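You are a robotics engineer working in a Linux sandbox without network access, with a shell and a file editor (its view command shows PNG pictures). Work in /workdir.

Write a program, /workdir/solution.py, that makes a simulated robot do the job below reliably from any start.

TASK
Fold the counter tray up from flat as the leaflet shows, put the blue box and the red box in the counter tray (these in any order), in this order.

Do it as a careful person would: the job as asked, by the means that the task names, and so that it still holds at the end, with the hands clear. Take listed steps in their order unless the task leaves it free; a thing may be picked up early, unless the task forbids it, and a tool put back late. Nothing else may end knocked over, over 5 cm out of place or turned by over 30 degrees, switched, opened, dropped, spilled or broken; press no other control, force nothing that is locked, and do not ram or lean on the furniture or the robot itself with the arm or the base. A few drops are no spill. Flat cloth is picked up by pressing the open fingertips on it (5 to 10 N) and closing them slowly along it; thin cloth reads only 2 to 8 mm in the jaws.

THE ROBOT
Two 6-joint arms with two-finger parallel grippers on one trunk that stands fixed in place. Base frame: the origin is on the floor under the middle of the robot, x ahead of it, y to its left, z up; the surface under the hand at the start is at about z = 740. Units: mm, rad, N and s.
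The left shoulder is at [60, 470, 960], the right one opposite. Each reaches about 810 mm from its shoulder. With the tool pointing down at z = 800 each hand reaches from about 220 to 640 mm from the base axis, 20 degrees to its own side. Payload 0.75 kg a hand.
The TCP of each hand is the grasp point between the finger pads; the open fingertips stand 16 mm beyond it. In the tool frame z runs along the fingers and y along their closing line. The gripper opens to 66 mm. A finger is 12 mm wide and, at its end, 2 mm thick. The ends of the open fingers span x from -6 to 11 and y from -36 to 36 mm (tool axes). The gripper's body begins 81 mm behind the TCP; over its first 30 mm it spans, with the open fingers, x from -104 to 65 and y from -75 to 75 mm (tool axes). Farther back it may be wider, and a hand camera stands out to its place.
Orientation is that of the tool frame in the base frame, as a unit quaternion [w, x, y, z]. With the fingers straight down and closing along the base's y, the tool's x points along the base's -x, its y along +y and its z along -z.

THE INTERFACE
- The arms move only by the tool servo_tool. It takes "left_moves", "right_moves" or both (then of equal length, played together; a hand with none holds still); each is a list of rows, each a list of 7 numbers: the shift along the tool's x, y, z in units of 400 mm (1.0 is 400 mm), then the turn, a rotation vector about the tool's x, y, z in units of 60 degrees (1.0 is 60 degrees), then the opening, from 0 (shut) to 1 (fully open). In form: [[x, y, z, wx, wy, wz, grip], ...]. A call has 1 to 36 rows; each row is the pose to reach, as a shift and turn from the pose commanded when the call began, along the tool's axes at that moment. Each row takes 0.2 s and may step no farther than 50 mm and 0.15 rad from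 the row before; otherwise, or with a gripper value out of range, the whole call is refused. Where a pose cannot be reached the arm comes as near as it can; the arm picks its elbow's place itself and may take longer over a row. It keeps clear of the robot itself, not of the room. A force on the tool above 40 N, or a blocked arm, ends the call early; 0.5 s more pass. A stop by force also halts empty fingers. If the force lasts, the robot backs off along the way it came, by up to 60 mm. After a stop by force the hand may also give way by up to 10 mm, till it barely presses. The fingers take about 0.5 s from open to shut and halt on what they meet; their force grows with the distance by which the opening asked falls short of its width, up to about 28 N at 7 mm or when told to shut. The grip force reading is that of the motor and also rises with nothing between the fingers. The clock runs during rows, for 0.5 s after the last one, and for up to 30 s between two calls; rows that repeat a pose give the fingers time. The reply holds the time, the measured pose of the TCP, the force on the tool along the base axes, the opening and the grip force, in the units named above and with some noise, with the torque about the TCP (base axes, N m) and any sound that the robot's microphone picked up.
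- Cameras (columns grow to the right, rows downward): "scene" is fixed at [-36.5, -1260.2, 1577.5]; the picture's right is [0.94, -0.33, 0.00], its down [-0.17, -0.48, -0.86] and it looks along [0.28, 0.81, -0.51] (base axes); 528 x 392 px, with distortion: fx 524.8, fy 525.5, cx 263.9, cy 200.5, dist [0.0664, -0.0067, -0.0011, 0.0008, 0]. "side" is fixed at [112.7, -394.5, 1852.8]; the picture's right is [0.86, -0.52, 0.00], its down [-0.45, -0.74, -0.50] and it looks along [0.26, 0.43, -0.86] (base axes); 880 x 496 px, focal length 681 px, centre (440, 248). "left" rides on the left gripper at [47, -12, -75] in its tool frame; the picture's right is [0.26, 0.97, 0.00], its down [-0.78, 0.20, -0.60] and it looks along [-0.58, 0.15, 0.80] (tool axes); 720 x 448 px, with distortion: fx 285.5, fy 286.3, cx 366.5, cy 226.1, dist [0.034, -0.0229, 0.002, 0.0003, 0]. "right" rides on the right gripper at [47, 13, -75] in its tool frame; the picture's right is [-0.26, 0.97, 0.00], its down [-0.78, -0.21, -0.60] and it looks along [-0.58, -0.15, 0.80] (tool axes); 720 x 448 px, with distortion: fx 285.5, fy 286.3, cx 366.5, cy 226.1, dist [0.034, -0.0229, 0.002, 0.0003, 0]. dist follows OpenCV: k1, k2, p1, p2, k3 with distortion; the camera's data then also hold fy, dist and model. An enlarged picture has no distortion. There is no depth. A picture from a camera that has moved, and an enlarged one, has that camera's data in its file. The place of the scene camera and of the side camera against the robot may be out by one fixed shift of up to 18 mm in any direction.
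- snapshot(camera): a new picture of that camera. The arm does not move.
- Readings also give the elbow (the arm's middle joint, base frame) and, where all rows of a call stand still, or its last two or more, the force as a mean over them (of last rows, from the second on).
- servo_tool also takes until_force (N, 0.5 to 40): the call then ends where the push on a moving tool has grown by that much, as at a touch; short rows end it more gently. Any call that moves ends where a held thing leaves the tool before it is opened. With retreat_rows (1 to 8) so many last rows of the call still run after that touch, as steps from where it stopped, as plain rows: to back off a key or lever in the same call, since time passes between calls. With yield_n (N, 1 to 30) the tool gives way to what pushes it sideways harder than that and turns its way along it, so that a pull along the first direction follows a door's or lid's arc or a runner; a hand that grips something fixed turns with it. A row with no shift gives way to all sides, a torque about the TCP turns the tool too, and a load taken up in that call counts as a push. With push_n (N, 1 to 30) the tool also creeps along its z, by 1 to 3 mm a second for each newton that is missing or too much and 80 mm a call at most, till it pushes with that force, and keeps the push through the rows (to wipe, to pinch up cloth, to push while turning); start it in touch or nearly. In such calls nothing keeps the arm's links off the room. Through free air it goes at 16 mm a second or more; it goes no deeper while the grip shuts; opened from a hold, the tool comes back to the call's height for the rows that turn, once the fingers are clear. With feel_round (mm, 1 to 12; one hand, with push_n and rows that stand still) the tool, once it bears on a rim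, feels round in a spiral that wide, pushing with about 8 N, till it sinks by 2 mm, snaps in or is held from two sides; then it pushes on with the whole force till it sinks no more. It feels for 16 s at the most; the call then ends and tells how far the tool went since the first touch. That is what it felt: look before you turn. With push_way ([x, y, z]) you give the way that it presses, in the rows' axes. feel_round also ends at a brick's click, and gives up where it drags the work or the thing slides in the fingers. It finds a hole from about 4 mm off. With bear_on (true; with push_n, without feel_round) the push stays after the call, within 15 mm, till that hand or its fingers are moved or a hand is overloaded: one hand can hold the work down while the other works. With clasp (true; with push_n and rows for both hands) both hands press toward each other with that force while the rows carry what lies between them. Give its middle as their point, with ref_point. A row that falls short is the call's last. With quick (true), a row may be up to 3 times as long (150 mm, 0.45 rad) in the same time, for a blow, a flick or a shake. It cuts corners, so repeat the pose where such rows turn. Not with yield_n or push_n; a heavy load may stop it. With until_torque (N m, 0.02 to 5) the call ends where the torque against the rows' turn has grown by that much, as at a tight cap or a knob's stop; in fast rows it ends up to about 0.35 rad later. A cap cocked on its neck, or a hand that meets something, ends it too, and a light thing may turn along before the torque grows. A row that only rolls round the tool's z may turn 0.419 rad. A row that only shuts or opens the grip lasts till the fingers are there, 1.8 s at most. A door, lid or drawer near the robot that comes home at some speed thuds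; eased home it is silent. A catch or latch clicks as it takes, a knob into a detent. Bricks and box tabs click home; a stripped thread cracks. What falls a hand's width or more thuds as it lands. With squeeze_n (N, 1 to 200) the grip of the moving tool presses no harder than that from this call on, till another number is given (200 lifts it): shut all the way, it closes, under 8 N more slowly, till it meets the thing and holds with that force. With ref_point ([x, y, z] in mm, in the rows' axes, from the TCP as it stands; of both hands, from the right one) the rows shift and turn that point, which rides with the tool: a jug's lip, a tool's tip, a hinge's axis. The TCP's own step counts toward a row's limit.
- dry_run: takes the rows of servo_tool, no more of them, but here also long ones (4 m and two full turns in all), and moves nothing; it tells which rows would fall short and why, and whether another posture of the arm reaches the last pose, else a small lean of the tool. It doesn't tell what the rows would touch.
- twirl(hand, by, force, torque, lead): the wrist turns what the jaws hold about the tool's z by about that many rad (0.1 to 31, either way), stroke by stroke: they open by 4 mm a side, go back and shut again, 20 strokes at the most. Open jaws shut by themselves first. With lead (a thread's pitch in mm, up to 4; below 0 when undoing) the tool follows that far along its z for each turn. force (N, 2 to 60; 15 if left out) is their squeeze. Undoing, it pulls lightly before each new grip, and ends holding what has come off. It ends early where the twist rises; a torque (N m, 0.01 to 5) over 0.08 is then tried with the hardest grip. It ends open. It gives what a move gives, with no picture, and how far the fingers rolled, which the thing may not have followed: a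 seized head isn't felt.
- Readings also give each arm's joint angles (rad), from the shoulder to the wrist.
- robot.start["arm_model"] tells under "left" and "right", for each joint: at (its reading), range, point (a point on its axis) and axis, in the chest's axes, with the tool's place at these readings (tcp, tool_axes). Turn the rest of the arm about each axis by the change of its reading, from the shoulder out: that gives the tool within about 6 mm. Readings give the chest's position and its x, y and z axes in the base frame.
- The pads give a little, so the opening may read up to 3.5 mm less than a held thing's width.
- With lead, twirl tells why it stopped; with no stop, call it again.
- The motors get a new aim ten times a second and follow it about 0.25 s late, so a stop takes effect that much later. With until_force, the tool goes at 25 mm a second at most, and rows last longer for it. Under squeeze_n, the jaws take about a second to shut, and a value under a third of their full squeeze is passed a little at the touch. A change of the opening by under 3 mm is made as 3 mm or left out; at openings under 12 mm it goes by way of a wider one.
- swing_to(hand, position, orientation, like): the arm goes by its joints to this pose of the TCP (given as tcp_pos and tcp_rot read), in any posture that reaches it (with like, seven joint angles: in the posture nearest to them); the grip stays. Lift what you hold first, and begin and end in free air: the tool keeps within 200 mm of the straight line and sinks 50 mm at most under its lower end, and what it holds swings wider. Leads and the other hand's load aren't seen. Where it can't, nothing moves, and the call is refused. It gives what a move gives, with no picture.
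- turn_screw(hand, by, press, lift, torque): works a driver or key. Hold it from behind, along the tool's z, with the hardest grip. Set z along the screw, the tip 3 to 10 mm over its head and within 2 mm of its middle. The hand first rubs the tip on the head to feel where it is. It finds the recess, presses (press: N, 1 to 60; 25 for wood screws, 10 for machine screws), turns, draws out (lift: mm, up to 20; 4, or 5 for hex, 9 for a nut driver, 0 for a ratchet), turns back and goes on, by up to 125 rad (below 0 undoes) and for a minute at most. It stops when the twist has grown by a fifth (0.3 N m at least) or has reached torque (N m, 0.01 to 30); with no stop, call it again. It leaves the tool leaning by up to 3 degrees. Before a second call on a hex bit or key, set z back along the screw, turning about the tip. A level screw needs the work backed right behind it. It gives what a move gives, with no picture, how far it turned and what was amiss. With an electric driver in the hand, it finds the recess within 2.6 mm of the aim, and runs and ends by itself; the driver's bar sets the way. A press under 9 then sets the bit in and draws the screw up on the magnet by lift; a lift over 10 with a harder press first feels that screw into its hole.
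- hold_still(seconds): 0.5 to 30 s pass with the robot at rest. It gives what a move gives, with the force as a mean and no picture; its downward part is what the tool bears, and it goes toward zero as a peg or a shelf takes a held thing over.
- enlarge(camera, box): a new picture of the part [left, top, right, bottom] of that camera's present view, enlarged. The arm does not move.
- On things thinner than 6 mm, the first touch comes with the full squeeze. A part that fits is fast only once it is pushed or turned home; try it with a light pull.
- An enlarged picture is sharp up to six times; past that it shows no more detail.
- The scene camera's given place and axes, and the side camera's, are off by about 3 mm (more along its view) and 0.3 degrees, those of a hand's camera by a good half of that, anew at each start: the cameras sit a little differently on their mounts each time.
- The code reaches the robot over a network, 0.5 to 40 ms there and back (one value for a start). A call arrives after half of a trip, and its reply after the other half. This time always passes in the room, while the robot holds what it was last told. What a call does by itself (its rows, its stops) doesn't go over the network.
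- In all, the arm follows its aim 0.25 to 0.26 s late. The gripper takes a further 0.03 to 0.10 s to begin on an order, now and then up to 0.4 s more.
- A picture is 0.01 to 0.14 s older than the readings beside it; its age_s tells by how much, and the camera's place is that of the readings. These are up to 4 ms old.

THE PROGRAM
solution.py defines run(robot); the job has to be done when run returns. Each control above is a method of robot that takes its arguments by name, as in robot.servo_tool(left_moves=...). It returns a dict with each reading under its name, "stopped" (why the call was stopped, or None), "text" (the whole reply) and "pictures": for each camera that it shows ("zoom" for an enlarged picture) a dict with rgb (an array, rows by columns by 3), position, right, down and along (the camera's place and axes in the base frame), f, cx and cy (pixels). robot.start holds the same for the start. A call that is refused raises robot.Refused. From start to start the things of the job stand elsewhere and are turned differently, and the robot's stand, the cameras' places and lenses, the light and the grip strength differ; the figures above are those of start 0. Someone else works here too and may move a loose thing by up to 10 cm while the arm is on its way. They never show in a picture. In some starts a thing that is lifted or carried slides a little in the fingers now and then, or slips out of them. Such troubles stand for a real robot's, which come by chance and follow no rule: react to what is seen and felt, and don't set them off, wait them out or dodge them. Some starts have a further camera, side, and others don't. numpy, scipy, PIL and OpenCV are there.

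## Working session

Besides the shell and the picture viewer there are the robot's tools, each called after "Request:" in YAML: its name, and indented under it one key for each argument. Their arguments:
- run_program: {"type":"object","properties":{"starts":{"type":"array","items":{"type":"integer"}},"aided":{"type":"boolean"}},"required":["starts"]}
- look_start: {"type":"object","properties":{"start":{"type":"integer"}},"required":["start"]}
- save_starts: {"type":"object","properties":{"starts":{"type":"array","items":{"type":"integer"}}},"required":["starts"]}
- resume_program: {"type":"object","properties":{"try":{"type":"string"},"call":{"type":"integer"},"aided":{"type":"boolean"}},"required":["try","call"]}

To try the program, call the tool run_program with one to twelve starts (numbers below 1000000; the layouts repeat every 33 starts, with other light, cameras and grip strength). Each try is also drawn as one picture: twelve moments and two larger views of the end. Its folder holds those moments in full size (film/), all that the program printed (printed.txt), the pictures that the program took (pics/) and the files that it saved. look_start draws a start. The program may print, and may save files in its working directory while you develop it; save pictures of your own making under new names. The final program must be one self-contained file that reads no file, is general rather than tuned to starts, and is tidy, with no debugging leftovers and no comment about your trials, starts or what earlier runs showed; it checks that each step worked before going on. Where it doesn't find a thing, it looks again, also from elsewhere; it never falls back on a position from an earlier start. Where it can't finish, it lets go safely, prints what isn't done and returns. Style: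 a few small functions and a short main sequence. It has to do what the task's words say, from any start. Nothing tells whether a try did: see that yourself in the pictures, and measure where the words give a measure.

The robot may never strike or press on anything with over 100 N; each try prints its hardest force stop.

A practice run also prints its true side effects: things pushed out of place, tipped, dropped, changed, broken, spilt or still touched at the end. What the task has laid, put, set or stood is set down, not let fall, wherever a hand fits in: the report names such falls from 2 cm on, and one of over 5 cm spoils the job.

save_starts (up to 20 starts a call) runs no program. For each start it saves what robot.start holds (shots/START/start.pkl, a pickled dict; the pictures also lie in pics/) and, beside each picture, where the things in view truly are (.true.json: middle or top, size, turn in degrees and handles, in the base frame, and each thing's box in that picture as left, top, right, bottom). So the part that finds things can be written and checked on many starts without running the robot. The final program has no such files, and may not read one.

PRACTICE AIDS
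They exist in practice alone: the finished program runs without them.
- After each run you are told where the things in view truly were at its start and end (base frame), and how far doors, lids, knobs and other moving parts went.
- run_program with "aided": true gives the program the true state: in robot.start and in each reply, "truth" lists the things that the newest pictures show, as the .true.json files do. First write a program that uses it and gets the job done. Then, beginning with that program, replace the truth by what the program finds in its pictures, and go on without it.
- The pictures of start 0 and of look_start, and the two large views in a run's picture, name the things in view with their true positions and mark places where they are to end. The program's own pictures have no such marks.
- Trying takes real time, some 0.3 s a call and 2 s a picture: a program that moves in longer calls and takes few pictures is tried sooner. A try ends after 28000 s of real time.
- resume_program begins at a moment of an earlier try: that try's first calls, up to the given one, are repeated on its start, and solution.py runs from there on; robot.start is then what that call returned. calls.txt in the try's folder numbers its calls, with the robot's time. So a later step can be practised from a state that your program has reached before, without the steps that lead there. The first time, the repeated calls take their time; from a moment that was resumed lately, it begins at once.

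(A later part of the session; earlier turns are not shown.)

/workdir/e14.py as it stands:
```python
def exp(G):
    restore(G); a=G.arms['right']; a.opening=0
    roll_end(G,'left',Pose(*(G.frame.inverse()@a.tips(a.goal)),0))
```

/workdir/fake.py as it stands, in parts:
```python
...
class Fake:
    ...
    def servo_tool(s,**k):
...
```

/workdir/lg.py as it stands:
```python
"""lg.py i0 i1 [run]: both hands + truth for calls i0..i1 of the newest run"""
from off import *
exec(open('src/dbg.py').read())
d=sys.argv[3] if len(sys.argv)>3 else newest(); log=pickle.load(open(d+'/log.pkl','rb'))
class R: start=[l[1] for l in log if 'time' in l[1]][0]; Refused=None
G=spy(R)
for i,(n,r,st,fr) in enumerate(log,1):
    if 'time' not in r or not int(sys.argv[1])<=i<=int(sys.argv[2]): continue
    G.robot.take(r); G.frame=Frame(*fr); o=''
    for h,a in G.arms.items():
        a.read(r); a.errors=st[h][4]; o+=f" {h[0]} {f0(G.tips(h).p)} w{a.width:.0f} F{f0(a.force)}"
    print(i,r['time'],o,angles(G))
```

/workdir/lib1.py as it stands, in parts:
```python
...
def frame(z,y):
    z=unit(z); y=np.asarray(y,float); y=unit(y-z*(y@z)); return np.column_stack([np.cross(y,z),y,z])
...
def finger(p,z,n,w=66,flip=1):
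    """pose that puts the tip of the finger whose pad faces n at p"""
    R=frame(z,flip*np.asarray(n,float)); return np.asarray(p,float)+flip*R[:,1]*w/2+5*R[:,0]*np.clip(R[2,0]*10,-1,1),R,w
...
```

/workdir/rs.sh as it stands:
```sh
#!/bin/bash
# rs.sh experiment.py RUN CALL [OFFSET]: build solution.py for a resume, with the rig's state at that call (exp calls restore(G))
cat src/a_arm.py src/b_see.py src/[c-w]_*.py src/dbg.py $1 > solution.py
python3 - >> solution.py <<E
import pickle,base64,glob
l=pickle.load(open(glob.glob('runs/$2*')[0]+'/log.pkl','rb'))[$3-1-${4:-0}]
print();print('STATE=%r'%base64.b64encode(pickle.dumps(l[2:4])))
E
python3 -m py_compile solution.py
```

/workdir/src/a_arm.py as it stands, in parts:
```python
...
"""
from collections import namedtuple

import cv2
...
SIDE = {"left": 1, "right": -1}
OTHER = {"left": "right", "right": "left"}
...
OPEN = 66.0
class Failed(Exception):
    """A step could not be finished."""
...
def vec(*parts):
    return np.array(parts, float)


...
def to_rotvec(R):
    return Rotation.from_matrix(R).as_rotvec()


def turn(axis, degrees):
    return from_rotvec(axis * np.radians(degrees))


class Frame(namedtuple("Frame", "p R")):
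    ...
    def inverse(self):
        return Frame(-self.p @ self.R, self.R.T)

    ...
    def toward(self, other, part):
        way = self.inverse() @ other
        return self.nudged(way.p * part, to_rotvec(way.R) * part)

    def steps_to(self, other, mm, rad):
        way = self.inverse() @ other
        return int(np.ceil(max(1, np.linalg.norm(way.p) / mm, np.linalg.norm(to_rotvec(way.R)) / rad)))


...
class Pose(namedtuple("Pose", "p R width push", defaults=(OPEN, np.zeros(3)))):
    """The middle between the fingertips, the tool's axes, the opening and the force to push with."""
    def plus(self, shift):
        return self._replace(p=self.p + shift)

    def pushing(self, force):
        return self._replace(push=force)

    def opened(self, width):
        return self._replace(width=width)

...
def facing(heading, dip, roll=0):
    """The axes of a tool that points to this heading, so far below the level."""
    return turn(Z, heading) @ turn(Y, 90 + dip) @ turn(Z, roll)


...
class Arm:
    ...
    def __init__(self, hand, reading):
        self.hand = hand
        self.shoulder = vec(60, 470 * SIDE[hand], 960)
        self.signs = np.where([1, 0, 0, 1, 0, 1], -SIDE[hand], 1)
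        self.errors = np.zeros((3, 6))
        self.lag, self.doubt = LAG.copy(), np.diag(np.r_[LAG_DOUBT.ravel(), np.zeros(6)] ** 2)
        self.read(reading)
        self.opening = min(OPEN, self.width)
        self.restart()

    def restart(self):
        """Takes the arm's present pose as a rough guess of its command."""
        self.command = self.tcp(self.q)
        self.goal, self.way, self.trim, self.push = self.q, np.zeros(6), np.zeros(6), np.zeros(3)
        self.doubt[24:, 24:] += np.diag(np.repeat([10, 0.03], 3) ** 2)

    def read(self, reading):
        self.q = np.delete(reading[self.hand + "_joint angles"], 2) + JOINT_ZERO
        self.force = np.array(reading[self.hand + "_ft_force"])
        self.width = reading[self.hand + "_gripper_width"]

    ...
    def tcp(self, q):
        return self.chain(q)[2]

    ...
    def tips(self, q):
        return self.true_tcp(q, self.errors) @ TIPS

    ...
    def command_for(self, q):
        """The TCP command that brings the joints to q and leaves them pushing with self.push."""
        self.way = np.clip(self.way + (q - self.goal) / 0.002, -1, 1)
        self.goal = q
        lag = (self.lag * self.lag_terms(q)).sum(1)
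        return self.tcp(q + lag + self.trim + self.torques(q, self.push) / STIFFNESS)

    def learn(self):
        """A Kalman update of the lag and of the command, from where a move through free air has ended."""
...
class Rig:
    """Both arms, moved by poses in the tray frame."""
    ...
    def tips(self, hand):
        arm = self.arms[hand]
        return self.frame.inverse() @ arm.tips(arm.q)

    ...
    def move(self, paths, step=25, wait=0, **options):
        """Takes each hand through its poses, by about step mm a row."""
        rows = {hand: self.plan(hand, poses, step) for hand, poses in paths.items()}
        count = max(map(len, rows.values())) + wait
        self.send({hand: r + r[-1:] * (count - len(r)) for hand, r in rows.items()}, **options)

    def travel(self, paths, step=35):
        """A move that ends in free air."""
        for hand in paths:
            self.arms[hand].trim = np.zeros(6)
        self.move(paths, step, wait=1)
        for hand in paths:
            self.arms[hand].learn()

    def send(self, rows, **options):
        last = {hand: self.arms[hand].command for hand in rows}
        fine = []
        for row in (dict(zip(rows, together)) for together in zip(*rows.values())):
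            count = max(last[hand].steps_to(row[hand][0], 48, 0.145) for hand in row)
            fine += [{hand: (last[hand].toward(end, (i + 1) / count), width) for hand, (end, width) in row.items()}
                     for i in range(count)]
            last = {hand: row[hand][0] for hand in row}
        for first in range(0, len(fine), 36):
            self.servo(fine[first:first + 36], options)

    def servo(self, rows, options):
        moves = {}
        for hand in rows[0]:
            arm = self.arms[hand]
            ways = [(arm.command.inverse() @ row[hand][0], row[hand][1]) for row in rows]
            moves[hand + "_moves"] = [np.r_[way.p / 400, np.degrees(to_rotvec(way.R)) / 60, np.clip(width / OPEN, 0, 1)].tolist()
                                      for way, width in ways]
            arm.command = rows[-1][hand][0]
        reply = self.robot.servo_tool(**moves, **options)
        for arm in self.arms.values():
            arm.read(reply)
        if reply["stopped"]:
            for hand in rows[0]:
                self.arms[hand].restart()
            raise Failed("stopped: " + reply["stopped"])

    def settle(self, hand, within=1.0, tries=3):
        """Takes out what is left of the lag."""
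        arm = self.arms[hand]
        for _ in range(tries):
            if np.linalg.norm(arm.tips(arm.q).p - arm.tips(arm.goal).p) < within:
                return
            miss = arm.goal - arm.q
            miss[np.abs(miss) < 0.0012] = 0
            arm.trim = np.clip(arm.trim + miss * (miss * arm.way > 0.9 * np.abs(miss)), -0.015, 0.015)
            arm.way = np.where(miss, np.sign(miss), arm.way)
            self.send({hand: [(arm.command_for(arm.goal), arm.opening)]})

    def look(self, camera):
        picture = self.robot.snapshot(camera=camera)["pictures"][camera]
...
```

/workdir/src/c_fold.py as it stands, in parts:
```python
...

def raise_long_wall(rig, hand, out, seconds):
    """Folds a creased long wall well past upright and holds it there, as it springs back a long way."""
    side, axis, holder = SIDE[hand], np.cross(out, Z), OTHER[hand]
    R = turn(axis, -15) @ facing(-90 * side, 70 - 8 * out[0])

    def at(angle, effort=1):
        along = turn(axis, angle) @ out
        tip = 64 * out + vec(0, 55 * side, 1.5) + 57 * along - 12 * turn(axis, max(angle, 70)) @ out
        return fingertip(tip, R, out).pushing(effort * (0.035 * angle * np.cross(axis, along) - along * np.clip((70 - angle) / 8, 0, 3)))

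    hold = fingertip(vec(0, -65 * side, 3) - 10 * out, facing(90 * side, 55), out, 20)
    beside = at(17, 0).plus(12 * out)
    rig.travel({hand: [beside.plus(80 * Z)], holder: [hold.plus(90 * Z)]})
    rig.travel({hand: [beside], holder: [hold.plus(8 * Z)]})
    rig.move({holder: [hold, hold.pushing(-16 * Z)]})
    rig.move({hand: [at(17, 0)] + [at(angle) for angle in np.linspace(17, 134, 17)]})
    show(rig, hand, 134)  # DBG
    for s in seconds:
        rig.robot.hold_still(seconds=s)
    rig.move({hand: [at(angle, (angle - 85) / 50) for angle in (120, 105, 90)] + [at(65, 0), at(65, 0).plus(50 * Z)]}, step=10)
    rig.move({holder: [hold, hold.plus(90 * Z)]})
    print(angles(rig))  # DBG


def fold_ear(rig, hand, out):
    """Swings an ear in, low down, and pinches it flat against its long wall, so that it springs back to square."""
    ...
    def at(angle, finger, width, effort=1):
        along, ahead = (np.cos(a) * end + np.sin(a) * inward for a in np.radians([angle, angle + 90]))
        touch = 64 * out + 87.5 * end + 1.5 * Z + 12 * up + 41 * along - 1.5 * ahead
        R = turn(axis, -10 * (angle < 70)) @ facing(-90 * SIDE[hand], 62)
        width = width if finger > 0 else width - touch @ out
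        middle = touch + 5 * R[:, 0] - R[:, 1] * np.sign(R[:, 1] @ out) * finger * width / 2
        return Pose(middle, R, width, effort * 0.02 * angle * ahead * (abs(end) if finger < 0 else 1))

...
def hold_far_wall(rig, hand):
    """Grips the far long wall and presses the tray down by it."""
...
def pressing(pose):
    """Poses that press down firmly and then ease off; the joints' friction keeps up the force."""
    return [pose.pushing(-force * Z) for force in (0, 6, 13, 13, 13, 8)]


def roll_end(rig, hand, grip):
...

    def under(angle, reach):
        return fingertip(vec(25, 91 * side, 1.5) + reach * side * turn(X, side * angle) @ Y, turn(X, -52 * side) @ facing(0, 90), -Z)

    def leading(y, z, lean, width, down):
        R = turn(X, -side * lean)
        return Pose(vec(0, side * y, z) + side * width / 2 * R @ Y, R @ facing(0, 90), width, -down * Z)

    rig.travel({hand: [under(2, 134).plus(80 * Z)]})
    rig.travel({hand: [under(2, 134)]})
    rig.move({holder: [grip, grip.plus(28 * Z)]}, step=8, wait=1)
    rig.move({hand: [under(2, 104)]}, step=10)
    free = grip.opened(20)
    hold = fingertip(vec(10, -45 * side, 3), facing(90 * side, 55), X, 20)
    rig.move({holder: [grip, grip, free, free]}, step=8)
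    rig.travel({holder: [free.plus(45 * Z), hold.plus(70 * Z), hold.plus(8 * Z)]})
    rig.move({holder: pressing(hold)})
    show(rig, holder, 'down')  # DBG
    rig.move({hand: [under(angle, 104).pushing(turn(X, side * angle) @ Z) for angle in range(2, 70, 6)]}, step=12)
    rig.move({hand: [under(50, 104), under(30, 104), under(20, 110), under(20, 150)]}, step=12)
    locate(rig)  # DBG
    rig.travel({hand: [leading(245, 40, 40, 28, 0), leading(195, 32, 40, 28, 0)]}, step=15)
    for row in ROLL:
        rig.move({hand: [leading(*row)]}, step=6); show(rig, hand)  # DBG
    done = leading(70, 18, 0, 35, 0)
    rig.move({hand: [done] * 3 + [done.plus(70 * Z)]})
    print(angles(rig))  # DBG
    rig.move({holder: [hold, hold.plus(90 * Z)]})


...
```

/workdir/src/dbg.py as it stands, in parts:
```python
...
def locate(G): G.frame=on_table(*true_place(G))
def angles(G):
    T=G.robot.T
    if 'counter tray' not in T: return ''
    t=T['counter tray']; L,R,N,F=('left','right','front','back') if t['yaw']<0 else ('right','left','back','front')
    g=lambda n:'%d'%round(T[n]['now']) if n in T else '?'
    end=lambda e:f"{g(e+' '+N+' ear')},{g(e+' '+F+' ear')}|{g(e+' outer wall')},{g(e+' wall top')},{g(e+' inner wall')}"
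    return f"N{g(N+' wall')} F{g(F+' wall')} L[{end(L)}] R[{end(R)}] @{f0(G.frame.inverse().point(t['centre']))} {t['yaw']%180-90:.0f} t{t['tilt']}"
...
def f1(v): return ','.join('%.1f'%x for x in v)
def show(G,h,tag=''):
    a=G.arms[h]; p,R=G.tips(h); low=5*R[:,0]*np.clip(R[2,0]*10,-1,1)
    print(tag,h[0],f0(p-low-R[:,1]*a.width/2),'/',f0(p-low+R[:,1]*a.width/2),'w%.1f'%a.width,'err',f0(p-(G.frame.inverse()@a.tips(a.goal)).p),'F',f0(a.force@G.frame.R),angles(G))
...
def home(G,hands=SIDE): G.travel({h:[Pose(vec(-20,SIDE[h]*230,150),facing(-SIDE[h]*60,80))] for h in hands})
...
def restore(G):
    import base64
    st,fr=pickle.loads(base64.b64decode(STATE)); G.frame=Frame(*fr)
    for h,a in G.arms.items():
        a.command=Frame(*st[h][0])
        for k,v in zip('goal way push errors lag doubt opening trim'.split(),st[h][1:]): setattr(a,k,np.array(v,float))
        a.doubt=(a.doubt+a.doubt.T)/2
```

```bash
cd /workdir
python3 - <<'EOF'
s=open('src/c_fold.py').read()
s=s.replace("def raise_long_wall(rig, hand, out, seconds):","def raise_long_wall(rig, hand, out, most, seconds):")
s=s.replace("np.linspace(17, 134, 17)","np.linspace(17, most, 18)").replace("show(rig, hand, 134)","show(rig, hand, most)")
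s=s.replace("for angle in (120, 105, 90)] + [at(65, 0), at(65, 0).plus(50 * Z)]","for angle in (135, 120, 105, 90)] + [at(70, 0), at(70, 0).plus(50 * Z)]")
s=s.replace("vec(0, -65 * side, 3) - 10 * out","vec(0, -65 * side, 3) - 18 * out")
a=s.index("    def leading"); b=s.index("    rig.travel({hand: [under(2, 134).plus")
s=s[:a]+s[b:]
a=s.index("    rig.travel({hand: [leading(245")
s=s[:a]+'''    path = [roll_pose(side, *row) for row in ROLL]
    start = Pose(vec(0, 200 * side, 26), path[0].R, 0)
    rig.travel({hand: [start.plus(45 * side * Y), start]}, step=15)
    for pose in path:
        rig.move({hand: [pose]}, step=6); show(rig, hand)  # DBG
    for w in (6, 0):
        rig.move({hand: [path[-1].opened(w)]}, wait=2); show(rig, hand)  # DBG
    done = path[-1].opened(35).pushing(0 * Z)
    rig.move({hand: [done] * 3 + [done.plus(70 * Z)]})
    print(angles(rig))  # DBG
    rig.move({holder: [hold, hold.plus(90 * Z)]})


ROLL = [(45, 0, 0, 28, 50, 0), (65, 0, 0, 28, 50, 0), (85, 0, 0, 28, 50, 0), (91, 18, 13, 30, 50, 0), (91, 45, 13, 30, 50), (90, 70, 13, 26, 55),
        (90, 95, 15, 22, 62), (90, 95, 40, 26, 75), (90, 95, 60, 33, 85), (90, 92, 78, 40, 90), (90, 90, 90, 45, 90)]


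def roll_pose(side, outer, top, inner, reach, dip, width=OPEN):
    """With an end's three creases at these angles, one fingertip is so far along the inner wall, the other behind the outer."""
    def along(angle):
        return turn(X, side * angle) @ Y * side

    foot, last = vec(0, 91 * side, 1.5), outer + top + inner
    tip = foot + 58 * along(outer) + 6.5 * along(outer + top) + reach * along(last) + 1.5 * along(last - 90)
    back = along(dip - 90)
    width = min(width, (1.5 + (foot - tip) @ along(outer - 90)) / (back @ along(outer - 90)))
    push = (1 + (top > 0)) * along(last + 90) - 4 * (top > 80) * Z
    return Pose(tip + back * width / 2, turn(X, side * (dip - 90)) @ facing(0, 90), width, push)
'''
open('src/c_fold.py','w').write(s)
open('e14.py','w').write('''def exp(G):
    restore(G); locate(G)
    for o in(X,-X):
        raise_long_wall(G,'left',o,147,[25]); locate(G)
    for h in ['left']:
        home(G); locate(G)
        g=hold_far_wall(G,OTHER[h]); locate(G)
        for o in(X,-X): fold_ear(G,h,o); locate(G)
        G.travel({h:[Pose(vec(0,200*SIDE[h],130),facing(-60*SIDE[h],70))]})
        roll_end(G,h,g)
''')
EOF
python3 lg.py 31 36 runs/033_start31 | cut -c1-150
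```

```text
31 75.2  l -20,230,152 w66 F6,-6,-2 r -20,-235,152 w66 F1,1,0 N20 F15 L[0,0|0,0,0] R[0,0|0,0,0] @0,0,1 -1 t0
32 77.3  l 98,52,98 w66 F-13,9,1 r -18,-60,97 w20 F-5,-7,3 N20 F15 L[0,0|0,0,0] R[0,0|0,0,0] @0,0,1 -1 t0
33 78.7  l 96,51,17 w66 F-7,5,3 r -20,-60,14 w20 F-6,-5,4 N20 F15 L[0,0|0,0,0] R[0,0|0,0,0] @0,0,1 -1 t0
34 79.8  l 96,51,17 w66 F-5,4,2 r -20,-60,7 w20 F-6,-7,26 N20 F15 L[0,0|0,0,0] R[0,0|0,0,0] @0,1,1 -1 t0
35 83.9  l 2,53,44 w66 F10,-5,0 r -20,-59,8 w20 F-7,-8,24 N20 F134 L[0,0|0,0,0] R[0,0|0,0,0] @-2,2,1 0 t0
36 109.5  l 0,52,47 w66 F4,0,-1 r -20,-59,7 w20 F-6,-6,26 N20 F134 L[0,0|0,0,0] R[0,0|0,0,0] @-2,3,1 0 t0
```

```bash
cd /workdir && ./rs.sh e14.py 033 31 && grep -c STATE solution.py && grep -n "def raise_long_wall\|^ROLL" solution.py
```

```text
2
470:def raise_long_wall(rig, hand, out, most, seconds):
569:ROLL = [(45, 0, 0, 28, 50, 0), (65, 0, 0, 28, 50, 0), (85, 0, 0, 28, 50, 0), (91, 18, 13, 30, 50, 0), (91, 45, 13, 30, 50), (90, 70, 13, 26, 55),
```

Request:
resume_program:
  try: "runs/033_start31"
  call: 31
  aided: true

```text
start 31: the program ran to its end; ended at 197 s after 29 calls; force stops 0; side effects: tray front is still touched; tray back is still touched; tray right back ear is still touched; picture: runs/035_start31/film.png
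truly, at the start (base frame, mm): counter tray middle [393.0, 17.0, 741.0], turned 85.0 degrees; blue box middle [496.0, 421.0, 761.0], turned 148.0 degrees; counter tray inside top [389.0, 17.0, 743.0], turned 85.0 degrees; red box middle [563.0, -255.0, 761.0], turned -28.0 degrees; long anchor bolt middle [357.0, -570.0, 798.0], turned -90.0 degrees; long anchor bolt middle [301.0, -570.0, 798.0], turned -90.0 degrees; long anchor bolt middle [413.0, -570.0, 798.0], turned -90.0 degrees; long anchor bolt middle [469.0, -570.0, 798.0], turned -90.0 degrees; long slit sleeve middle [357.0, -510.0, 786.0], turned -115.0 degrees; long slit sleeve middle [301.0, -510.0, 786.0], turned -80.0 degrees; drilled bolt holder middle [385.0, -540.0, 757.0], turned -90.0 degrees; long slit sleeve middle [413.0, -510.0, 786.0], turned -55.0 degrees; long slit sleeve middle [469.0, -510.0, 786.0], turned -90.0 degrees; counter tray right inner wall middle [409.0, 200.0, 741.0], turned to 0.0 degrees (shut 90.0, open 0.0); counter tray right wall top middle [407.0, 169.0, 741.0], turned to 0.0 degrees (shut 90.0, open 0.0); counter tray right back ear middle [312.0, 140.0, 741.0], turned to 0.0 degrees (shut 90.0, open 0.0)
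truly, at the end (base frame, mm): counter tray middle [371.0, 15.0, 742.0], turned 90.0 degrees; blue box middle [496.0, 421.0, 761.0], turned 148.0 degrees; counter tray inside top [367.0, 15.0, 743.0], turned 90.0 degrees; red box middle [563.0, -255.0, 761.0], turned -28.0 degrees; counter tray right back ear middle [308.0, 74.0, 770.0], turned to 172.0 degrees (shut 90.0, open 0.0); counter tray front wall middle [437.0, 14.0, 771.0], turned to 85.3 degrees (shut 90.0, open 0.0); counter tray back wall middle [304.0, 15.0, 771.0], turned to 84.0 degrees (shut 90.0, open 0.0); counter tray left front ear middle [437.0, -102.0, 769.0], turned to -0.9 degrees (shut 90.0, open 0.0); counter tray right outer wall middle [371.0, 135.0, 742.0], turned to 0.0 degrees (shut 90.0, open 0.0); counter tray right front ear middle [409.0, 100.0, 772.0], turned to 92.9 degrees (shut 90.0, open 0.0); counter tray left outer wall middle [370.0, -105.0, 742.0], turned to 0.0 degrees (shut 90.0, open 0.0); counter tray right wall top middle [372.0, 167.0, 742.0], turned to 0.0 degrees (shut 90.0, open 0.0); counter tray left wall top middle [370.0, -138.0, 742.0], turned to 0.0 degrees (shut 90.0, open 0.0); counter tray right inner wall middle [372.0, 199.0, 742.0], turned to -0.0 degrees (shut 90.0, open 0.0); counter tray left back ear middle [298.0, -100.0, 769.0], turned to -11.0 degrees (shut 90.0, open 0.0); counter tray left inner wall middle [370.0, -169.0, 742.0], turned to -0.0 degrees (shut 90.0, open 0.0)
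truly, parts that move: counter tray right inner wall turns from 90 (shut) to 0 (open) degrees: 0 at the start, 0 to 0 on the way, -0 at the end; counter tray right wall top turns from 90 (shut) to 0 (open) degrees: 0 at the start, 0 to 0 on the way, 0 at the end; counter tray right back ear turns from 90 (shut) to 0 (open) degrees: 0 at the start, -25 to 172 on the way, 172 at the end; counter tray left inner wall turns from 90 (shut) to 0 (open) degrees: 0 at the start, 0 to 0 on the way, -0 at the end; counter tray left wall top turns from 90 (shut) to 0 (open) degrees: 0 at the start, 0 to 0 on the way, 0 at the end; counter tray left outer wall turns from 90 (shut) to 0 (open) degrees: 0 at the start, 0 to 0 on the way, 0 at the end; counter tray right outer wall turns from 90 (shut) to 0 (open) degrees: 0 at the start, 0 to 0.1 on the way, 0 at the end; counter tray left back ear turns from 90 (shut) to 0 (open) degrees: 0 at the start, -25 to 0 on the way, -11 at the end
147 l -33,57,47 / 31,57,31 w66.0 err 5,2,4 F 10,-1,9 N20 F138 L[0,-6|0,0,0] R[0,-6|0,0,0] @-3,2,1 0 t0
N20 F84 L[0,-1|0,0,0] R[0,-1|0,0,0] @-3,2,1 1 t0
147 l -26,56,30 / 38,56,47 w66.0 err 0,1,4 F -11,11,13 N140 F84 L[-8,-1|0,0,0] R[-8,-1|0,0,0] @3,2,1 -1 t0
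N86 F84 L[-11,-1|0,0,0] R[-11,-1|0,0,0] @4,2,1 -1 t0
ear l 58,55,10 / 66,55,10 w8.4 err -3,-1,1 F -12,10,6 N86 F85 L[-11,172|0,0,0] R[-11,-1|0,0,0] @-1,-1,2 0 t0
N86 F85 L[-11,93|0,0,0] R[-11,-1|0,0,0] @-1,-1,2 0 t0
   >> stopped in row 17 (left hand): the held thing left the tool; the commanded pose is now the measured one
FAILED stopped: stopped in row 17 (left hand): the held thing left the tool; the commanded pose is now the
```

```bash
cd /workdir
cat > e14.py <<'EOF'
def exp(G):
    restore(G); locate(G); L,R=G.arms['left'],G.arms['right']
    print('lag before',f1(L.command.p-L.tcp(L.goal).p),f1(R.command.p-R.tcp(R.goal).p),'goal-now',f1(L.tcp(L.goal).p-L.tcp(L.q).p), R.force, G.robot.start['stopped'])
    r=G.robot.hold_still(seconds=1); q=L.q; L.read(r); R.read(r); print('sag',f1(L.tcp(L.q).p-L.tcp(q).p),R.force); L.q=q
    L.restart(); here=Pose(*G.tips('left'),30).plus(8*X)
    for p in (here,here.plus(70*Z),here.plus(vec(30,60,100)),Pose(vec(0,200,130),facing(-60,70))):
        G.move({'left':[p]},wait=1); c=L.command
        if p is not here: L.learn(); print('corr',f1(L.command.p-c.p),f1(np.degrees(to_rotvec(L.command.R@c.R.T))))
    locate(G)
    roll_end(G,'left',Pose(*(G.frame.inverse()@R.tips(R.goal)),0))
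EOF
./rs.sh e14.py 035 60 31; tail -3 runs/035_start31/calls.txt
```

```text
58 189.9 s servo_tool
59 193.0 s servo_tool
60 197.4 s servo_tool
```

Request:
resume_program:
  try: "runs/035_start31"
  call: 60
  aided: true

```text
start 31: the program ran to its end; ended at 252 s after 30 calls; force stops 0; side effects: none; picture: runs/036_start31/film.png
truly, at the start (base frame, mm): counter tray middle [393.0, 17.0, 741.0], turned 85.0 degrees; blue box middle [496.0, 421.0, 761.0], turned 148.0 degrees; counter tray inside top [389.0, 17.0, 743.0], turned 85.0 degrees; red box middle [563.0, -255.0, 761.0], turned -28.0 degrees; long anchor bolt middle [357.0, -570.0, 798.0], turned -90.0 degrees; long anchor bolt middle [301.0, -570.0, 798.0], turned -90.0 degrees; long anchor bolt middle [413.0, -570.0, 798.0], turned -90.0 degrees; long anchor bolt middle [469.0, -570.0, 798.0], turned -90.0 degrees; long slit sleeve middle [357.0, -510.0, 786.0], turned -115.0 degrees; long slit sleeve middle [301.0, -510.0, 786.0], turned -80.0 degrees; drilled bolt holder middle [385.0, -540.0, 757.0], turned -90.0 degrees; long slit sleeve middle [413.0, -510.0, 786.0], turned -55.0 degrees; long slit sleeve middle [469.0, -510.0, 786.0], turned -90.0 degrees; counter tray right inner wall middle [409.0, 200.0, 741.0], turned to 0.0 degrees (shut 90.0, open 0.0); counter tray right wall top middle [407.0, 169.0, 741.0], turned to 0.0 degrees (shut 90.0, open 0.0); counter tray right back ear middle [312.0, 140.0, 741.0], turned to 0.0 degrees (shut 90.0, open 0.0)
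truly, at the end (base frame, mm): counter tray middle [378.0, -119.0, 741.0], turned 86.0 degrees; blue box middle [496.0, 421.0, 761.0], turned 148.0 degrees; counter tray inside top [374.0, -119.0, 743.0], turned 86.0 degrees; red box middle [563.0, -255.0, 761.0], turned -28.0 degrees; counter tray right inner wall middle [390.0, 59.0, 774.0], turned to 0.4 degrees (shut 90.0, open 0.0); counter tray right back ear middle [343.0, -23.0, 774.0], turned to 77.8 degrees (shut 90.0, open 0.0); counter tray right front ear middle [428.0, -27.0, 775.0], turned to 73.1 degrees (shut 90.0, open 0.0); counter tray right wall top middle [388.0, 29.0, 763.0], turned to 0.2 degrees (shut 90.0, open 0.0); counter tray right outer wall middle [386.0, -1.0, 752.0], turned to 20.2 degrees (shut 90.0, open 0.0); counter tray back wall middle [309.0, -114.0, 770.0], turned to 80.4 degrees (shut 90.0, open 0.0); counter tray front wall middle [448.0, -124.0, 770.0], turned to 76.6 degrees (shut 90.0, open 0.0); counter tray left back ear middle [296.0, -229.0, 768.0], turned to -10.1 degrees (shut 90.0, open 0.0); counter tray left front ear middle [441.0, -240.0, 768.0], turned to -0.9 degrees (shut 90.0, open 0.0); counter tray left outer wall middle [370.0, -239.0, 742.0], turned to 0.4 degrees (shut 90.0, open 0.0); counter tray left wall top middle [367.0, -271.0, 742.0], turned to 1.1 degrees (shut 90.0, open 0.0); counter tray left inner wall middle [365.0, -303.0, 743.0], turned to 0.9 degrees (shut 90.0, open 0.0)
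truly, parts that move: counter tray right inner wall turns from 90 (shut) to 0 (open) degrees: 0 at the start, 0 to 5.7 on the way, 0.4 at the end; counter tray right wall top turns from 90 (shut) to 0 (open) degrees: 0 at the start, 0 to 6.8 on the way, 0.2 at the end; counter tray right back ear turns from 90 (shut) to 0 (open) degrees: 0 at the start, -25 to 172 on the way, 77.8 at the end; counter tray left inner wall turns from 90 (shut) to 0 (open) degrees: 0 at the start, 0 to 0.9 on the way, 0.9 at the end; counter tray left wall top turns from 90 (shut) to 0 (open) degrees: 0 at the start, 0 to 1.3 on the way, 1.1 at the end; counter tray right outer wall turns from 90 (shut) to 0 (open) degrees: 0.1 at the start, 0 to 58.9 on the way, 20.2 at the end; counter tray left outer wall turns from 90 (shut) to 0 (open) degrees: 0 at the start, 0 to 2 on the way, 0.4 at the end; counter tray left back ear turns from 90 (shut) to 0 (open) degrees: 0 at the start, -25 to 0 on the way, -10.1 at the end
lag before -2.9,1.7,-4.2 -7.4,-6.7,-20.6 goal-now -1.9,-0.5,-1.0 [-0.7  0.1  0.2] stopped in row 17 (left hand): the held thing left the tool; the commanded pose is now the measured one
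sag 0.1,0.3,-0.2 [-0.3  0.   0.7]
corr 1.1,0.2,3.3 -0.3,-0.3,0.1
corr -1.3,-0.4,0.2 -0.1,-0.1,-0.2
corr -0.3,-0.3,-0.2 -0.1,0.0,0.0
down r 15,-41,10 / -5,-41,10 w20.0 err 5,4,7 F 1,0,1 N81 F77 L[98,93|2,0,0] R[-10,-1|2,1,1] @9,8,8 -2 t3
 l 0,157,66 / 0,157,66 w0.0 err 0,-1,0 F 0,2,-5 N81 F77 L[97,93|36,2,1] R[-10,-1|2,1,1] @-1,-21,7 -2 t3
 l 0,132,84 / 0,132,84 w0.0 err 0,0,-1 F 0,1,-6 N81 F77 L[97,93|47,4,3] R[-10,-1|2,1,1] @-1,-27,7 -2 t3
 l -1,101,93 / -1,101,93 w0.0 err -1,0,0 F -7,6,1 N81 F77 L[97,92|54,5,4] R[-10,-1|2,1,1] @0,-43,6 -2 t3
 l 0,74,91 / 0,74,91 w0.0 err -1,0,-1 F -6,6,2 N81 F77 L[97,92|53,5,4] R[-10,-1|2,1,1] @0,-72,5 -1 t2
 l -1,61,78 / -1,92,52 w40.8 err -1,1,-3 F 1,-2,3 N81 F77 L[97,92|44,5,4] R[-10,-1|2,1,1] @-2,-104,4 -2 t2
 l 1,61,63 / 1,94,40 w40.8 err 0,1,-4 F -6,5,2 N81 F77 L[92,92|35,3,3] R[-10,-1|2,1,1] @-1,-122,4 -2 t1
 l -2,67,45 / -2,98,29 w34.4 err -2,5,-8 F -6,6,2 N81 F77 L[82,84|28,2,2] R[-10,-1|1,1,1] @-1,-130,1 -1 t0
 l 0,70,33 / 0,98,26 w28.8 err -1,5,-8 F -7,8,3 N81 F77 L[77,79|24,1,1] R[-10,-1|1,1,1] @-2,-134,1 -2 t0
 l 0,75,22 / 0,98,20 w22.4 err -1,6,-8 F -7,9,2 N81 F77 L[74,76|22,1,1] R[-10,-1|1,1,1] @-2,-137,1 -2 t0
 l 0,81,14 / 0,98,14 w16.8 err -1,5,-6 F -7,8,2 N81 F77 L[74,76|21,0,1] R[-10,-1|1,1,1] @-2,-138,1 -2 t0
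 l 1,88,8 / 1,98,9 w9.6 err 1,5,-6 F 2,-3,3 N81 F77 L[74,76|21,0,1] R[-10,-1|1,1,1] @-2,-138,1 -2 t0
 l 0,91,7 / 0,97,7 w6.0 err 0,6,-8 F 2,-3,2 N81 F77 L[74,76|21,0,1] R[-10,-1|1,1,1] @-2,-138,1 -2 t0
 l 0,94,7 / 0,94,7 w0.0 err 0,6,-8 F -1,2,2 N81 F77 L[74,76|21,0,1] R[-10,-1|1,1,1] @-2,-138,1 -2 t0
N81 F77 L[67,68|21,0,0] R[-10,-1|0,1,1] @-3,-146,1 -2 t0
```

```bash
cd /workdir
python3 - <<'EOF'
s=open('src/a_arm.py').read()
s=s.replace("from collections import namedtuple\n","import re\nfrom collections import namedtuple\n")
s=s.replace('''        self.opening = min(OPEN, self.width)
        self.restart()

    def restart(self):
        """Takes the arm's present pose as a rough guess of its command."""
        self.command = self.tcp(self.q)
        self.goal, self.way, self.trim, self.push = self.q, np.zeros(6), np.zeros(6), np.zeros(3)
        self.doubt[24:, 24:] += np.diag(np.repeat([10, 0.03], 3) ** 2)
''','''        self.reset_command(10)
        self.drop_plan()

    def reset_command(self, doubt):
        """Takes the arm's present pose for its command, give or take so many mm."""
        self.command = self.tcp(self.q)
        self.doubt[24:, 24:] += np.diag(np.repeat([doubt, doubt / 300], 3) ** 2)

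    def drop_plan(self):
        self.goal, self.opening = self.q, min(OPEN, self.width)
        self.way, self.trim, self.push = np.zeros(6), np.zeros(6), np.zeros(3)
''')
s=s.replace('''        self.send({hand: r + r[-1:] * (count - len(r)) for hand, r in rows.items()}, **options)
''','''        return self.send([{hand: r[min(i, len(r) - 1)] for hand, r in rows.items()} for i in range(count)], **options)
''')
a=s.index("    def send(self"); b=s.index("    def settle(")
s=s[:a]+'''    def send(self, rows, **options):
        """Plays rows of {hand: (command, opening)}, on past stops for card that left the fingers. Returns what was told."""
        told = ""
        while rows:
            rows = self.subdivided(rows)
            count = min(36, len(rows))
            reply = self.servo(rows[:count], options)
            told += reply["text"]
            if reply["stopped"]:
                aims = {hand: (arm.command, arm.opening) for hand, arm in self.arms.items()}
                for arm in self.arms.values():
                    arm.reset_command(2)
                row = re.search(r"row (\\d+).*left the tool", reply["stopped"])
                if not row or told.count("left the tool") > 5:
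                    for arm in self.arms.values():
                        arm.drop_plan()
                    raise Failed(reply["stopped"])
                count = int(row[1]) - 1
                rows = [{**aims, **rest} for rest in rows]
            rows = rows[count:]
        return told

    def subdivided(self, rows):
        last, fine = {hand: arm.command for hand, arm in self.arms.items()}, []
        for row in rows:
            count = max(last[hand].steps_to(end, 48, 0.145) for hand, (end, _) in row.items())
            fine += [{hand: (last[hand].toward(end, (i + 1) / count), width) for hand, (end, width) in row.items()}
                     for i in range(count)]
            last = {hand: end for hand, (end, _) in row.items()}
        return fine

    def servo(self, rows, options):
        moves = {}
        for hand in rows[0]:
            arm = self.arms[hand]
            ways = [(arm.command.inverse() @ row[hand][0], row[hand][1]) for row in rows]
            moves[hand + "_moves"] = [np.r_[way.p / 400, np.degrees(to_rotvec(way.R)) / 60, np.clip(width / OPEN, 0, 1)].tolist()
                                      for way, width in ways]
            arm.command = rows[-1][hand][0]
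        reply = self.robot.servo_tool(**moves, **options)
        for arm in self.arms.values():
            arm.read(reply)
        return reply

'''+s[b:]
s=s.replace("self.send({hand: [(arm.command_for(arm.goal), arm.opening)]})","self.send([{hand: (arm.command_for(arm.goal), arm.opening)}])")
open('src/a_arm.py','w').write(s)
open('e14.py','w').write('''def exp(G):
    restore(G); locate(G); L,R=G.arms['left'],G.arms['right']
    L.reset_command(2); R.reset_command(2); L.drop_plan()
    g=Pose(*(G.frame.inverse()@R.tips(R.goal)),0); here=Pose(*G.tips('left'),30).plus(8*X)
    G.move({'right':pressing(g),'left':[here]})
    for p in (here.plus(70*Z),here.plus(vec(30,60,100)),Pose(vec(0,200,130),facing(-60,70))): G.travel({'left':[p]})
    locate(G)
    roll_end(G,'left',g)
''')
EOF
./rs.sh e14.py 035 60 31
```

```text
(no output)
```

Request:
resume_program:
  try: "runs/035_start31"
  call: 60
  aided: true

```text
start 31: the program ran to its end; ended at 252 s after 30 calls; force stops 0; side effects: none; picture: runs/037_start31/film.png
truly, at the start (base frame, mm): counter tray middle [393.0, 17.0, 741.0], turned 85.0 degrees; blue box middle [496.0, 421.0, 761.0], turned 148.0 degrees; counter tray inside top [389.0, 17.0, 743.0], turned 85.0 degrees; red box middle [563.0, -255.0, 761.0], turned -28.0 degrees; long anchor bolt middle [357.0, -570.0, 798.0], turned -90.0 degrees; long anchor bolt middle [301.0, -570.0, 798.0], turned -90.0 degrees; long anchor bolt middle [413.0, -570.0, 798.0], turned -90.0 degrees; long anchor bolt middle [469.0, -570.0, 798.0], turned -90.0 degrees; long slit sleeve middle [357.0, -510.0, 786.0], turned -115.0 degrees; long slit sleeve middle [301.0, -510.0, 786.0], turned -80.0 degrees; drilled bolt holder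 middle [385.0, -540.0, 757.0], turned -90.0 degrees; long slit sleeve middle [413.0, -510.0, 786.0], turned -55.0 degrees; long slit sleeve middle [469.0, -510.0, 786.0], turned -90.0 degrees; counter tray right inner wall middle [409.0, 200.0, 741.0], turned to 0.0 degrees (shut 90.0, open 0.0); counter tray right wall top middle [407.0, 169.0, 741.0], turned to 0.0 degrees (shut 90.0, open 0.0); counter tray right back ear middle [312.0, 140.0, 741.0], turned to 0.0 degrees (shut 90.0, open 0.0)
truly, at the end (base frame, mm): counter tray middle [375.0, 18.0, 741.0], turned 88.0 degrees; blue box middle [496.0, 421.0, 761.0], turned 148.0 degrees; counter tray inside top [371.0, 18.0, 743.0], turned 88.0 degrees; red box middle [563.0, -255.0, 761.0], turned -28.0 degrees; counter tray right inner wall middle [377.0, 121.0, 810.0], turned to 37.3 degrees (shut 90.0, open 0.0); counter tray right wall top middle [378.0, 144.0, 790.0], turned to 54.2 degrees (shut 90.0, open 0.0); counter tray right front ear middle [415.0, 105.0, 772.0], turned to 88.4 degrees (shut 90.0, open 0.0); counter tray right back ear middle [339.0, 107.0, 772.0], turned to 88.6 degrees (shut 90.0, open 0.0); counter tray right outer wall middle [378.0, 127.0, 764.0], turned to 50.6 degrees (shut 90.0, open 0.0); counter tray front wall middle [441.0, 16.0, 771.0], turned to 84.3 degrees (shut 90.0, open 0.0); counter tray back wall middle [308.0, 19.0, 771.0], turned to 85.3 degrees (shut 90.0, open 0.0); counter tray left front ear middle [438.0, -100.0, 769.0], turned to -0.9 degrees (shut 90.0, open 0.0); counter tray left back ear middle [300.0, -96.0, 769.0], turned to -9.8 degrees (shut 90.0, open 0.0); counter tray left outer wall middle [371.0, -102.0, 742.0], turned to 0.7 degrees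 (shut 90.0, open 0.0); counter tray left wall top middle [370.0, -135.0, 742.0], turned to 0.2 degrees (shut 90.0, open 0.0); counter tray left inner wall middle [369.0, -167.0, 743.0], turned to 0.1 degrees (shut 90.0, open 0.0)
truly, parts that move: counter tray right inner wall turns from 90 (shut) to 0 (open) degrees: 0 at the start, 0 to 68.8 on the way, 37.3 at the end; counter tray right wall top turns from 90 (shut) to 0 (open) degrees: 0 at the start, 0 to 94.1 on the way, 54.2 at the end; counter tray right back ear turns from 90 (shut) to 0 (open) degrees: 0 at the start, 0 to 172 on the way, 88.6 at the end; counter tray front wall turns from 90 (shut) to 0 (open) degrees: 85.3 at the start, 71.1 to 85.3 on the way, 84.3 at the end; counter tray back wall turns from 90 (shut) to 0 (open) degrees: 84 at the start, 80.2 to 85.3 on the way, 85.3 at the end; counter tray left front ear turns from 90 (shut) to 0 (open) degrees: -0.9 at the start, -0.9 to -0.9 on the way, -0.9 at the end; counter tray right outer wall turns from 90 (shut) to 0 (open) degrees: 0 at the start, 0 to 92.4 on the way, 50.6 at the end; counter tray right front ear turns from 90 (shut) to 0 (open) degrees: 92.9 at the start, 88.4 to 109.3 on the way, 88.4 at the end
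down r 10,-45,4 / -10,-45,4 w20.0 err 0,0,1 F -10,-11,18 N80 F83 L[94,93|6,3,2] R[-10,-1|1,0,0] @2,1,1 -1 t0
 l 1,158,66 / 1,158,66 w0.0 err 1,0,0 F 0,2,-4 N80 F83 L[94,93|49,4,3] R[-10,-1|1,0,0] @0,0,1 -2 t0
 l 0,132,84 / 0,132,84 w0.0 err 0,0,0 F -1,1,-6 N80 F83 L[94,93|62,5,5] R[-10,-1|1,0,0] @0,0,1 -2 t0
 l 0,102,93 / 0,102,93 w0.0 err 0,1,-1 F -6,6,2 N80 F83 L[94,93|82,5,5] R[-10,-1|1,0,0] @0,0,1 -2 t0
 l 2,75,92 / 2,75,92 w0.0 err 2,2,0 F -7,9,3 N80 F83 L[104,109|92,14,11] R[-10,-1|1,0,0] @0,0,1 -2 t0
 l 1,59,84 / 1,91,57 w41.2 err 1,-1,3 F 2,-1,6 N80 F83 L[101,106|92,40,13] R[-10,-1|1,0,0] @0,0,1 -2 t0
 l 1,58,68 / 1,92,44 w41.2 err 1,-1,2 F -5,4,7 N80 F83 L[97,98|91,64,13] R[-10,-1|1,0,0] @0,0,1 -2 t0
   >> stopped in row 8 (left hand): the held thing left the tool; the commanded pose is now the measured one
 l 1,63,54 / 1,92,39 w32.0 err 1,0,1 F -3,3,5 N83 F83 L[96,93|90,73,41] R[-10,-1|1,0,0] @1,1,1 -2 t0
 l 1,65,45 / 1,93,37 w29.2 err 1,0,3 F -7,5,5 N84 F84 L[92,92|89,88,45] R[-10,-1|1,0,0] @1,1,1 -2 t0
 l 2,70,32 / 2,92,30 w22.0 err 2,0,2 F -7,6,5 N85 F85 L[90,90|89,94,62] R[-10,-1|1,0,0] @1,1,1 -2 t0
 l 2,73,29 / 2,92,29 w18.8 err 2,-2,9 F -9,8,11 N85 F85 L[90,90|89,94,68] R[-10,-1|1,0,0] @1,1,1 -2 t0
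 l 2,74,29 / 2,92,29 w18.4 err 3,-5,15 F -1,-3,23 N85 F85 L[90,90|89,94,68] R[-10,-1|1,0,0] @1,1,1 -2 t0
 l 2,73,29 / 2,92,29 w18.4 err 3,-5,15 F -1,-4,24 N85 F85 L[89,89|89,94,68] R[-10,-1|1,0,0] @1,1,1 -2 t0
 l 2,74,29 / 2,92,29 w18.4 err 3,-5,14 F -2,-2,24 N85 F85 L[89,89|89,93,69] R[-10,-1|1,0,0] @1,1,1 -2 t0
N85 F84 L[89,88|51,54,37] R[-10,-1|1,0,0] @1,1,1 -2 t0
```

```bash
cd /workdir
python3 lg.py 22 26 runs/037_start31 | cut -c1-130; cat > e14.py <<'EOF'
def exp(G):
    restore(G); locate(G); h='left'
    def P(w,z,lean,down):
        R=turn(X,-lean); return Pose(vec(0,92.5,z)-w/2*R@Y,R@facing(0,90),w,-down*Z)
    for a in ((20,30,0,0),(17,31,0,-1),(14,32,0,-1),(11,33,0,-1),(8,33,0,0),(8,31,0,4),(8,29,0,8),(8,25,0,12),(8,20,0,15),(4,20,0,15),(4,20,-6,15),(0,20,-10,15)):
        G.move({h:[P(*a)]},step=6,wait=2); show(G,h,a)
    G.move({h:[P(9,24,0,0).opened(30)]},wait=3); show(G,h)
EOF
./rs.sh e14.py 037 84 60
```

```text
22 239.7  l 1,78,46 w32 F-3,3,5 r 0,-40,8 w20 F0,1,9 N83 F83 L[96,93|90,73,41] R[-10,-1|1,0,0] @1,1,1 -2 t0
23 243.1  l 1,79,41 w29 F-7,5,5 r 1,-41,7 w20 F-1,0,11 N84 F84 L[92,92|89,88,45] R[-10,-1|1,0,0] @1,1,1 -2 t0
24 244.8  l 2,81,31 w22 F-6,6,5 r 0,-41,7 w20 F-2,0,11 N85 F85 L[90,90|89,94,62] R[-10,-1|1,0,0] @1,1,1 -2 t0
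25 245.9  l 2,83,29 w19 F-9,8,11 r 0,-41,7 w20 F-1,1,10 N85 F85 L[90,90|89,94,68] R[-10,-1|1,0,0] @1,1,1 -2 t0
26 246.8  l 3,83,29 w18 F-1,-3,23 r 1,-41,7 w20 F0,1,8 N85 F85 L[90,90|89,94,68] R[-10,-1|1,0,0] @1,1,1 -2 t0
```

Request:
resume_program:
  try: "runs/037_start31"
  call: 84
  aided: true

```text
start 31: the program ran to its end; ended at 262 s after 13 calls; force stops 0; side effects: tray is still touched; picture: runs/038_start31/film.png
truly, at the start (base frame, mm): counter tray middle [393.0, 17.0, 741.0], turned 85.0 degrees; blue box middle [496.0, 421.0, 761.0], turned 148.0 degrees; counter tray inside top [389.0, 17.0, 743.0], turned 85.0 degrees; red box middle [563.0, -255.0, 761.0], turned -28.0 degrees; long anchor bolt middle [357.0, -570.0, 798.0], turned -90.0 degrees; long anchor bolt middle [301.0, -570.0, 798.0], turned -90.0 degrees; long anchor bolt middle [413.0, -570.0, 798.0], turned -90.0 degrees; long anchor bolt middle [469.0, -570.0, 798.0], turned -90.0 degrees; long slit sleeve middle [357.0, -510.0, 786.0], turned -115.0 degrees; long slit sleeve middle [301.0, -510.0, 786.0], turned -80.0 degrees; drilled bolt holder middle [385.0, -540.0, 757.0], turned -90.0 degrees; long slit sleeve middle [413.0, -510.0, 786.0], turned -55.0 degrees; long slit sleeve middle [469.0, -510.0, 786.0], turned -90.0 degrees; counter tray right inner wall middle [409.0, 200.0, 741.0], turned to 0.0 degrees (shut 90.0, open 0.0); counter tray right wall top middle [407.0, 169.0, 741.0], turned to 0.0 degrees (shut 90.0, open 0.0); counter tray right back ear middle [312.0, 140.0, 741.0], turned to 0.0 degrees (shut 90.0, open 0.0)
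truly, at the end (base frame, mm): counter tray middle [375.0, 18.0, 741.0], turned 88.0 degrees; blue box middle [496.0, 421.0, 761.0], turned 148.0 degrees; counter tray inside top [371.0, 18.0, 743.0], turned 88.0 degrees; red box middle [563.0, -255.0, 761.0], turned -28.0 degrees; counter tray right inner wall middle [377.0, 102.0, 772.0], turned to 99.0 degrees (shut 90.0, open 0.0); counter tray right outer wall middle [377.0, 109.0, 771.0], turned to 89.6 degrees (shut 90.0, open 0.0); counter tray right wall top middle [377.0, 106.0, 800.0], turned to 80.2 degrees (shut 90.0, open 0.0); counter tray right front ear middle [415.0, 104.0, 772.0], turned to 89.5 degrees (shut 90.0, open 0.0); counter tray right back ear middle [339.0, 106.0, 771.0], turned to 89.5 degrees (shut 90.0, open 0.0); counter tray left outer wall middle [372.0, -102.0, 742.0], turned to 0.7 degrees (shut 90.0, open 0.0); counter tray front wall middle [442.0, 16.0, 771.0], turned to 84.3 degrees (shut 90.0, open 0.0); counter tray back wall middle [308.0, 20.0, 771.0], turned to 85.4 degrees (shut 90.0, open 0.0); counter tray left front ear middle [439.0, -100.0, 769.0], turned to -0.9 degrees (shut 90.0, open 0.0); counter tray left back ear middle [301.0, -96.0, 769.0], turned to -9.8 degrees (shut 90.0, open 0.0); counter tray left wall top middle [371.0, -134.0, 742.0], turned to 0.1 degrees (shut 90.0, open 0.0); counter tray left inner wall middle [370.0, -166.0, 743.0], turned to 0.1 degrees (shut 90.0, open 0.0)
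truly, parts that move: counter tray right inner wall turns from 90 (shut) to 0 (open) degrees: 0 at the start, 0 to 105.6 on the way, 99 at the end; counter tray right wall top turns from 90 (shut) to 0 (open) degrees: 0 at the start, 0 to 94.6 on the way, 80.2 at the end; counter tray right back ear turns from 90 (shut) to 0 (open) degrees: 0 at the start, 0 to 172 on the way, 89.5 at the end; counter tray front wall turns from 90 (shut) to 0 (open) degrees: 85.3 at the start, 71.1 to 85.4 on the way, 84.3 at the end; counter tray back wall turns from 90 (shut) to 0 (open) degrees: 84 at the start, 80.2 to 85.4 on the way, 85.4 at the end; counter tray left front ear turns from 90 (shut) to 0 (open) degrees: -0.9 at the start, -0.9 to -0.9 on the way, -0.9 at the end; counter tray right outer wall turns from 90 (shut) to 0 (open) degrees: 0 at the start, 0 to 92.4 on the way, 89.6 at the end; counter tray right front ear turns from 90 (shut) to 0 (open) degrees: 92.9 at the start, 89.4 to 109.3 on the way, 89.5 at the end
(20, 30, 0, 0) l 1,71,33 / 1,91,33 w20.0 err 1,-1,3 F -7,7,0 N85 F85 L[90,90|89,94,64] R[-10,-1|1,0,0] @0,0,1 -2 t0
(17, 31, 0, -1) l 1,74,34 / 1,92,34 w17.6 err 1,-1,3 F 10,-13,-7 N85 F85 L[89,89|89,95,67] R[-10,-1|1,0,0] @-1,0,2 -1 t0
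(14, 32, 0, -1) l 0,74,35 / 0,91,34 w17.2 err 1,-3,2 F 8,-12,-7 N85 F85 L[89,89|89,93,69] R[-10,-1|1,0,0] @-1,0,2 -1 t0
(11, 33, 0, -1) l 0,75,37 / 0,91,36 w16.0 err 0,-4,3 F 10,-13,-7 N85 F85 L[89,89|89,89,75] R[-10,-1|1,0,0] @-1,0,3 -1 t1
(8, 33, 0, 0) l 0,76,36 / 0,91,36 w15.2 err 0,-5,3 F 6,-10,-6 N85 F85 L[89,89|89,86,78] R[-10,-1|1,0,0] @-1,0,3 -1 t1
(8, 31, 0, 4) l 0,76,35 / 0,91,35 w15.2 err 1,-5,4 F 1,-4,4 N85 F85 L[89,89|89,86,79] R[-10,-1|1,0,0] @-1,0,2 -1 t0
(8, 29, 0, 8) l 0,77,34 / 0,92,34 w15.2 err 1,-4,5 F -2,-1,12 N85 F85 L[89,89|89,86,80] R[-10,-1|1,0,0] @-1,0,1 -1 t0
(8, 25, 0, 12) l 1,76,35 / 1,91,34 w15.2 err 1,-5,10 F 0,-3,26 N85 F85 L[90,90|89,84,82] R[-10,-1|1,0,0] @-1,0,1 -1 t0
(8, 20, 0, 15) l 1,76,35 / 1,91,35 w14.8 err 1,-5,15 F -4,1,32 N85 F85 L[90,90|90,83,82] R[-10,-1|1,0,0] @-1,0,1 -1 t0
(4, 20, 0, 15) l 0,77,34 / 0,92,34 w14.4 err 1,-6,14 F 2,-5,18 N85 F84 L[90,90|89,82,85] R[-10,-1|1,0,0] @-1,0,1 -1 t0
(4, 20, -6, 15) l 0,77,32 / 0,92,33 w15.2 err 1,-6,13 F -13,12,26 N85 F84 L[92,92|91,77,90] R[-10,-1|1,0,0] @-1,0,1 -1 t0
(0, 20, -10, 15) l 1,82,31 / 1,91,33 w9.6 err 2,-6,12 F -11,10,23 N85 F84 L[90,90|90,75,106] R[-10,-1|1,0,0] @0,0,1 -2 t0
 l 2,73,28 / 2,102,28 w29.6 err 2,0,4 F 8,-9,-3 N85 F84 L[90,90|90,80,99] R[-10,-1|1,0,0] @0,0,1 -2 t0
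```

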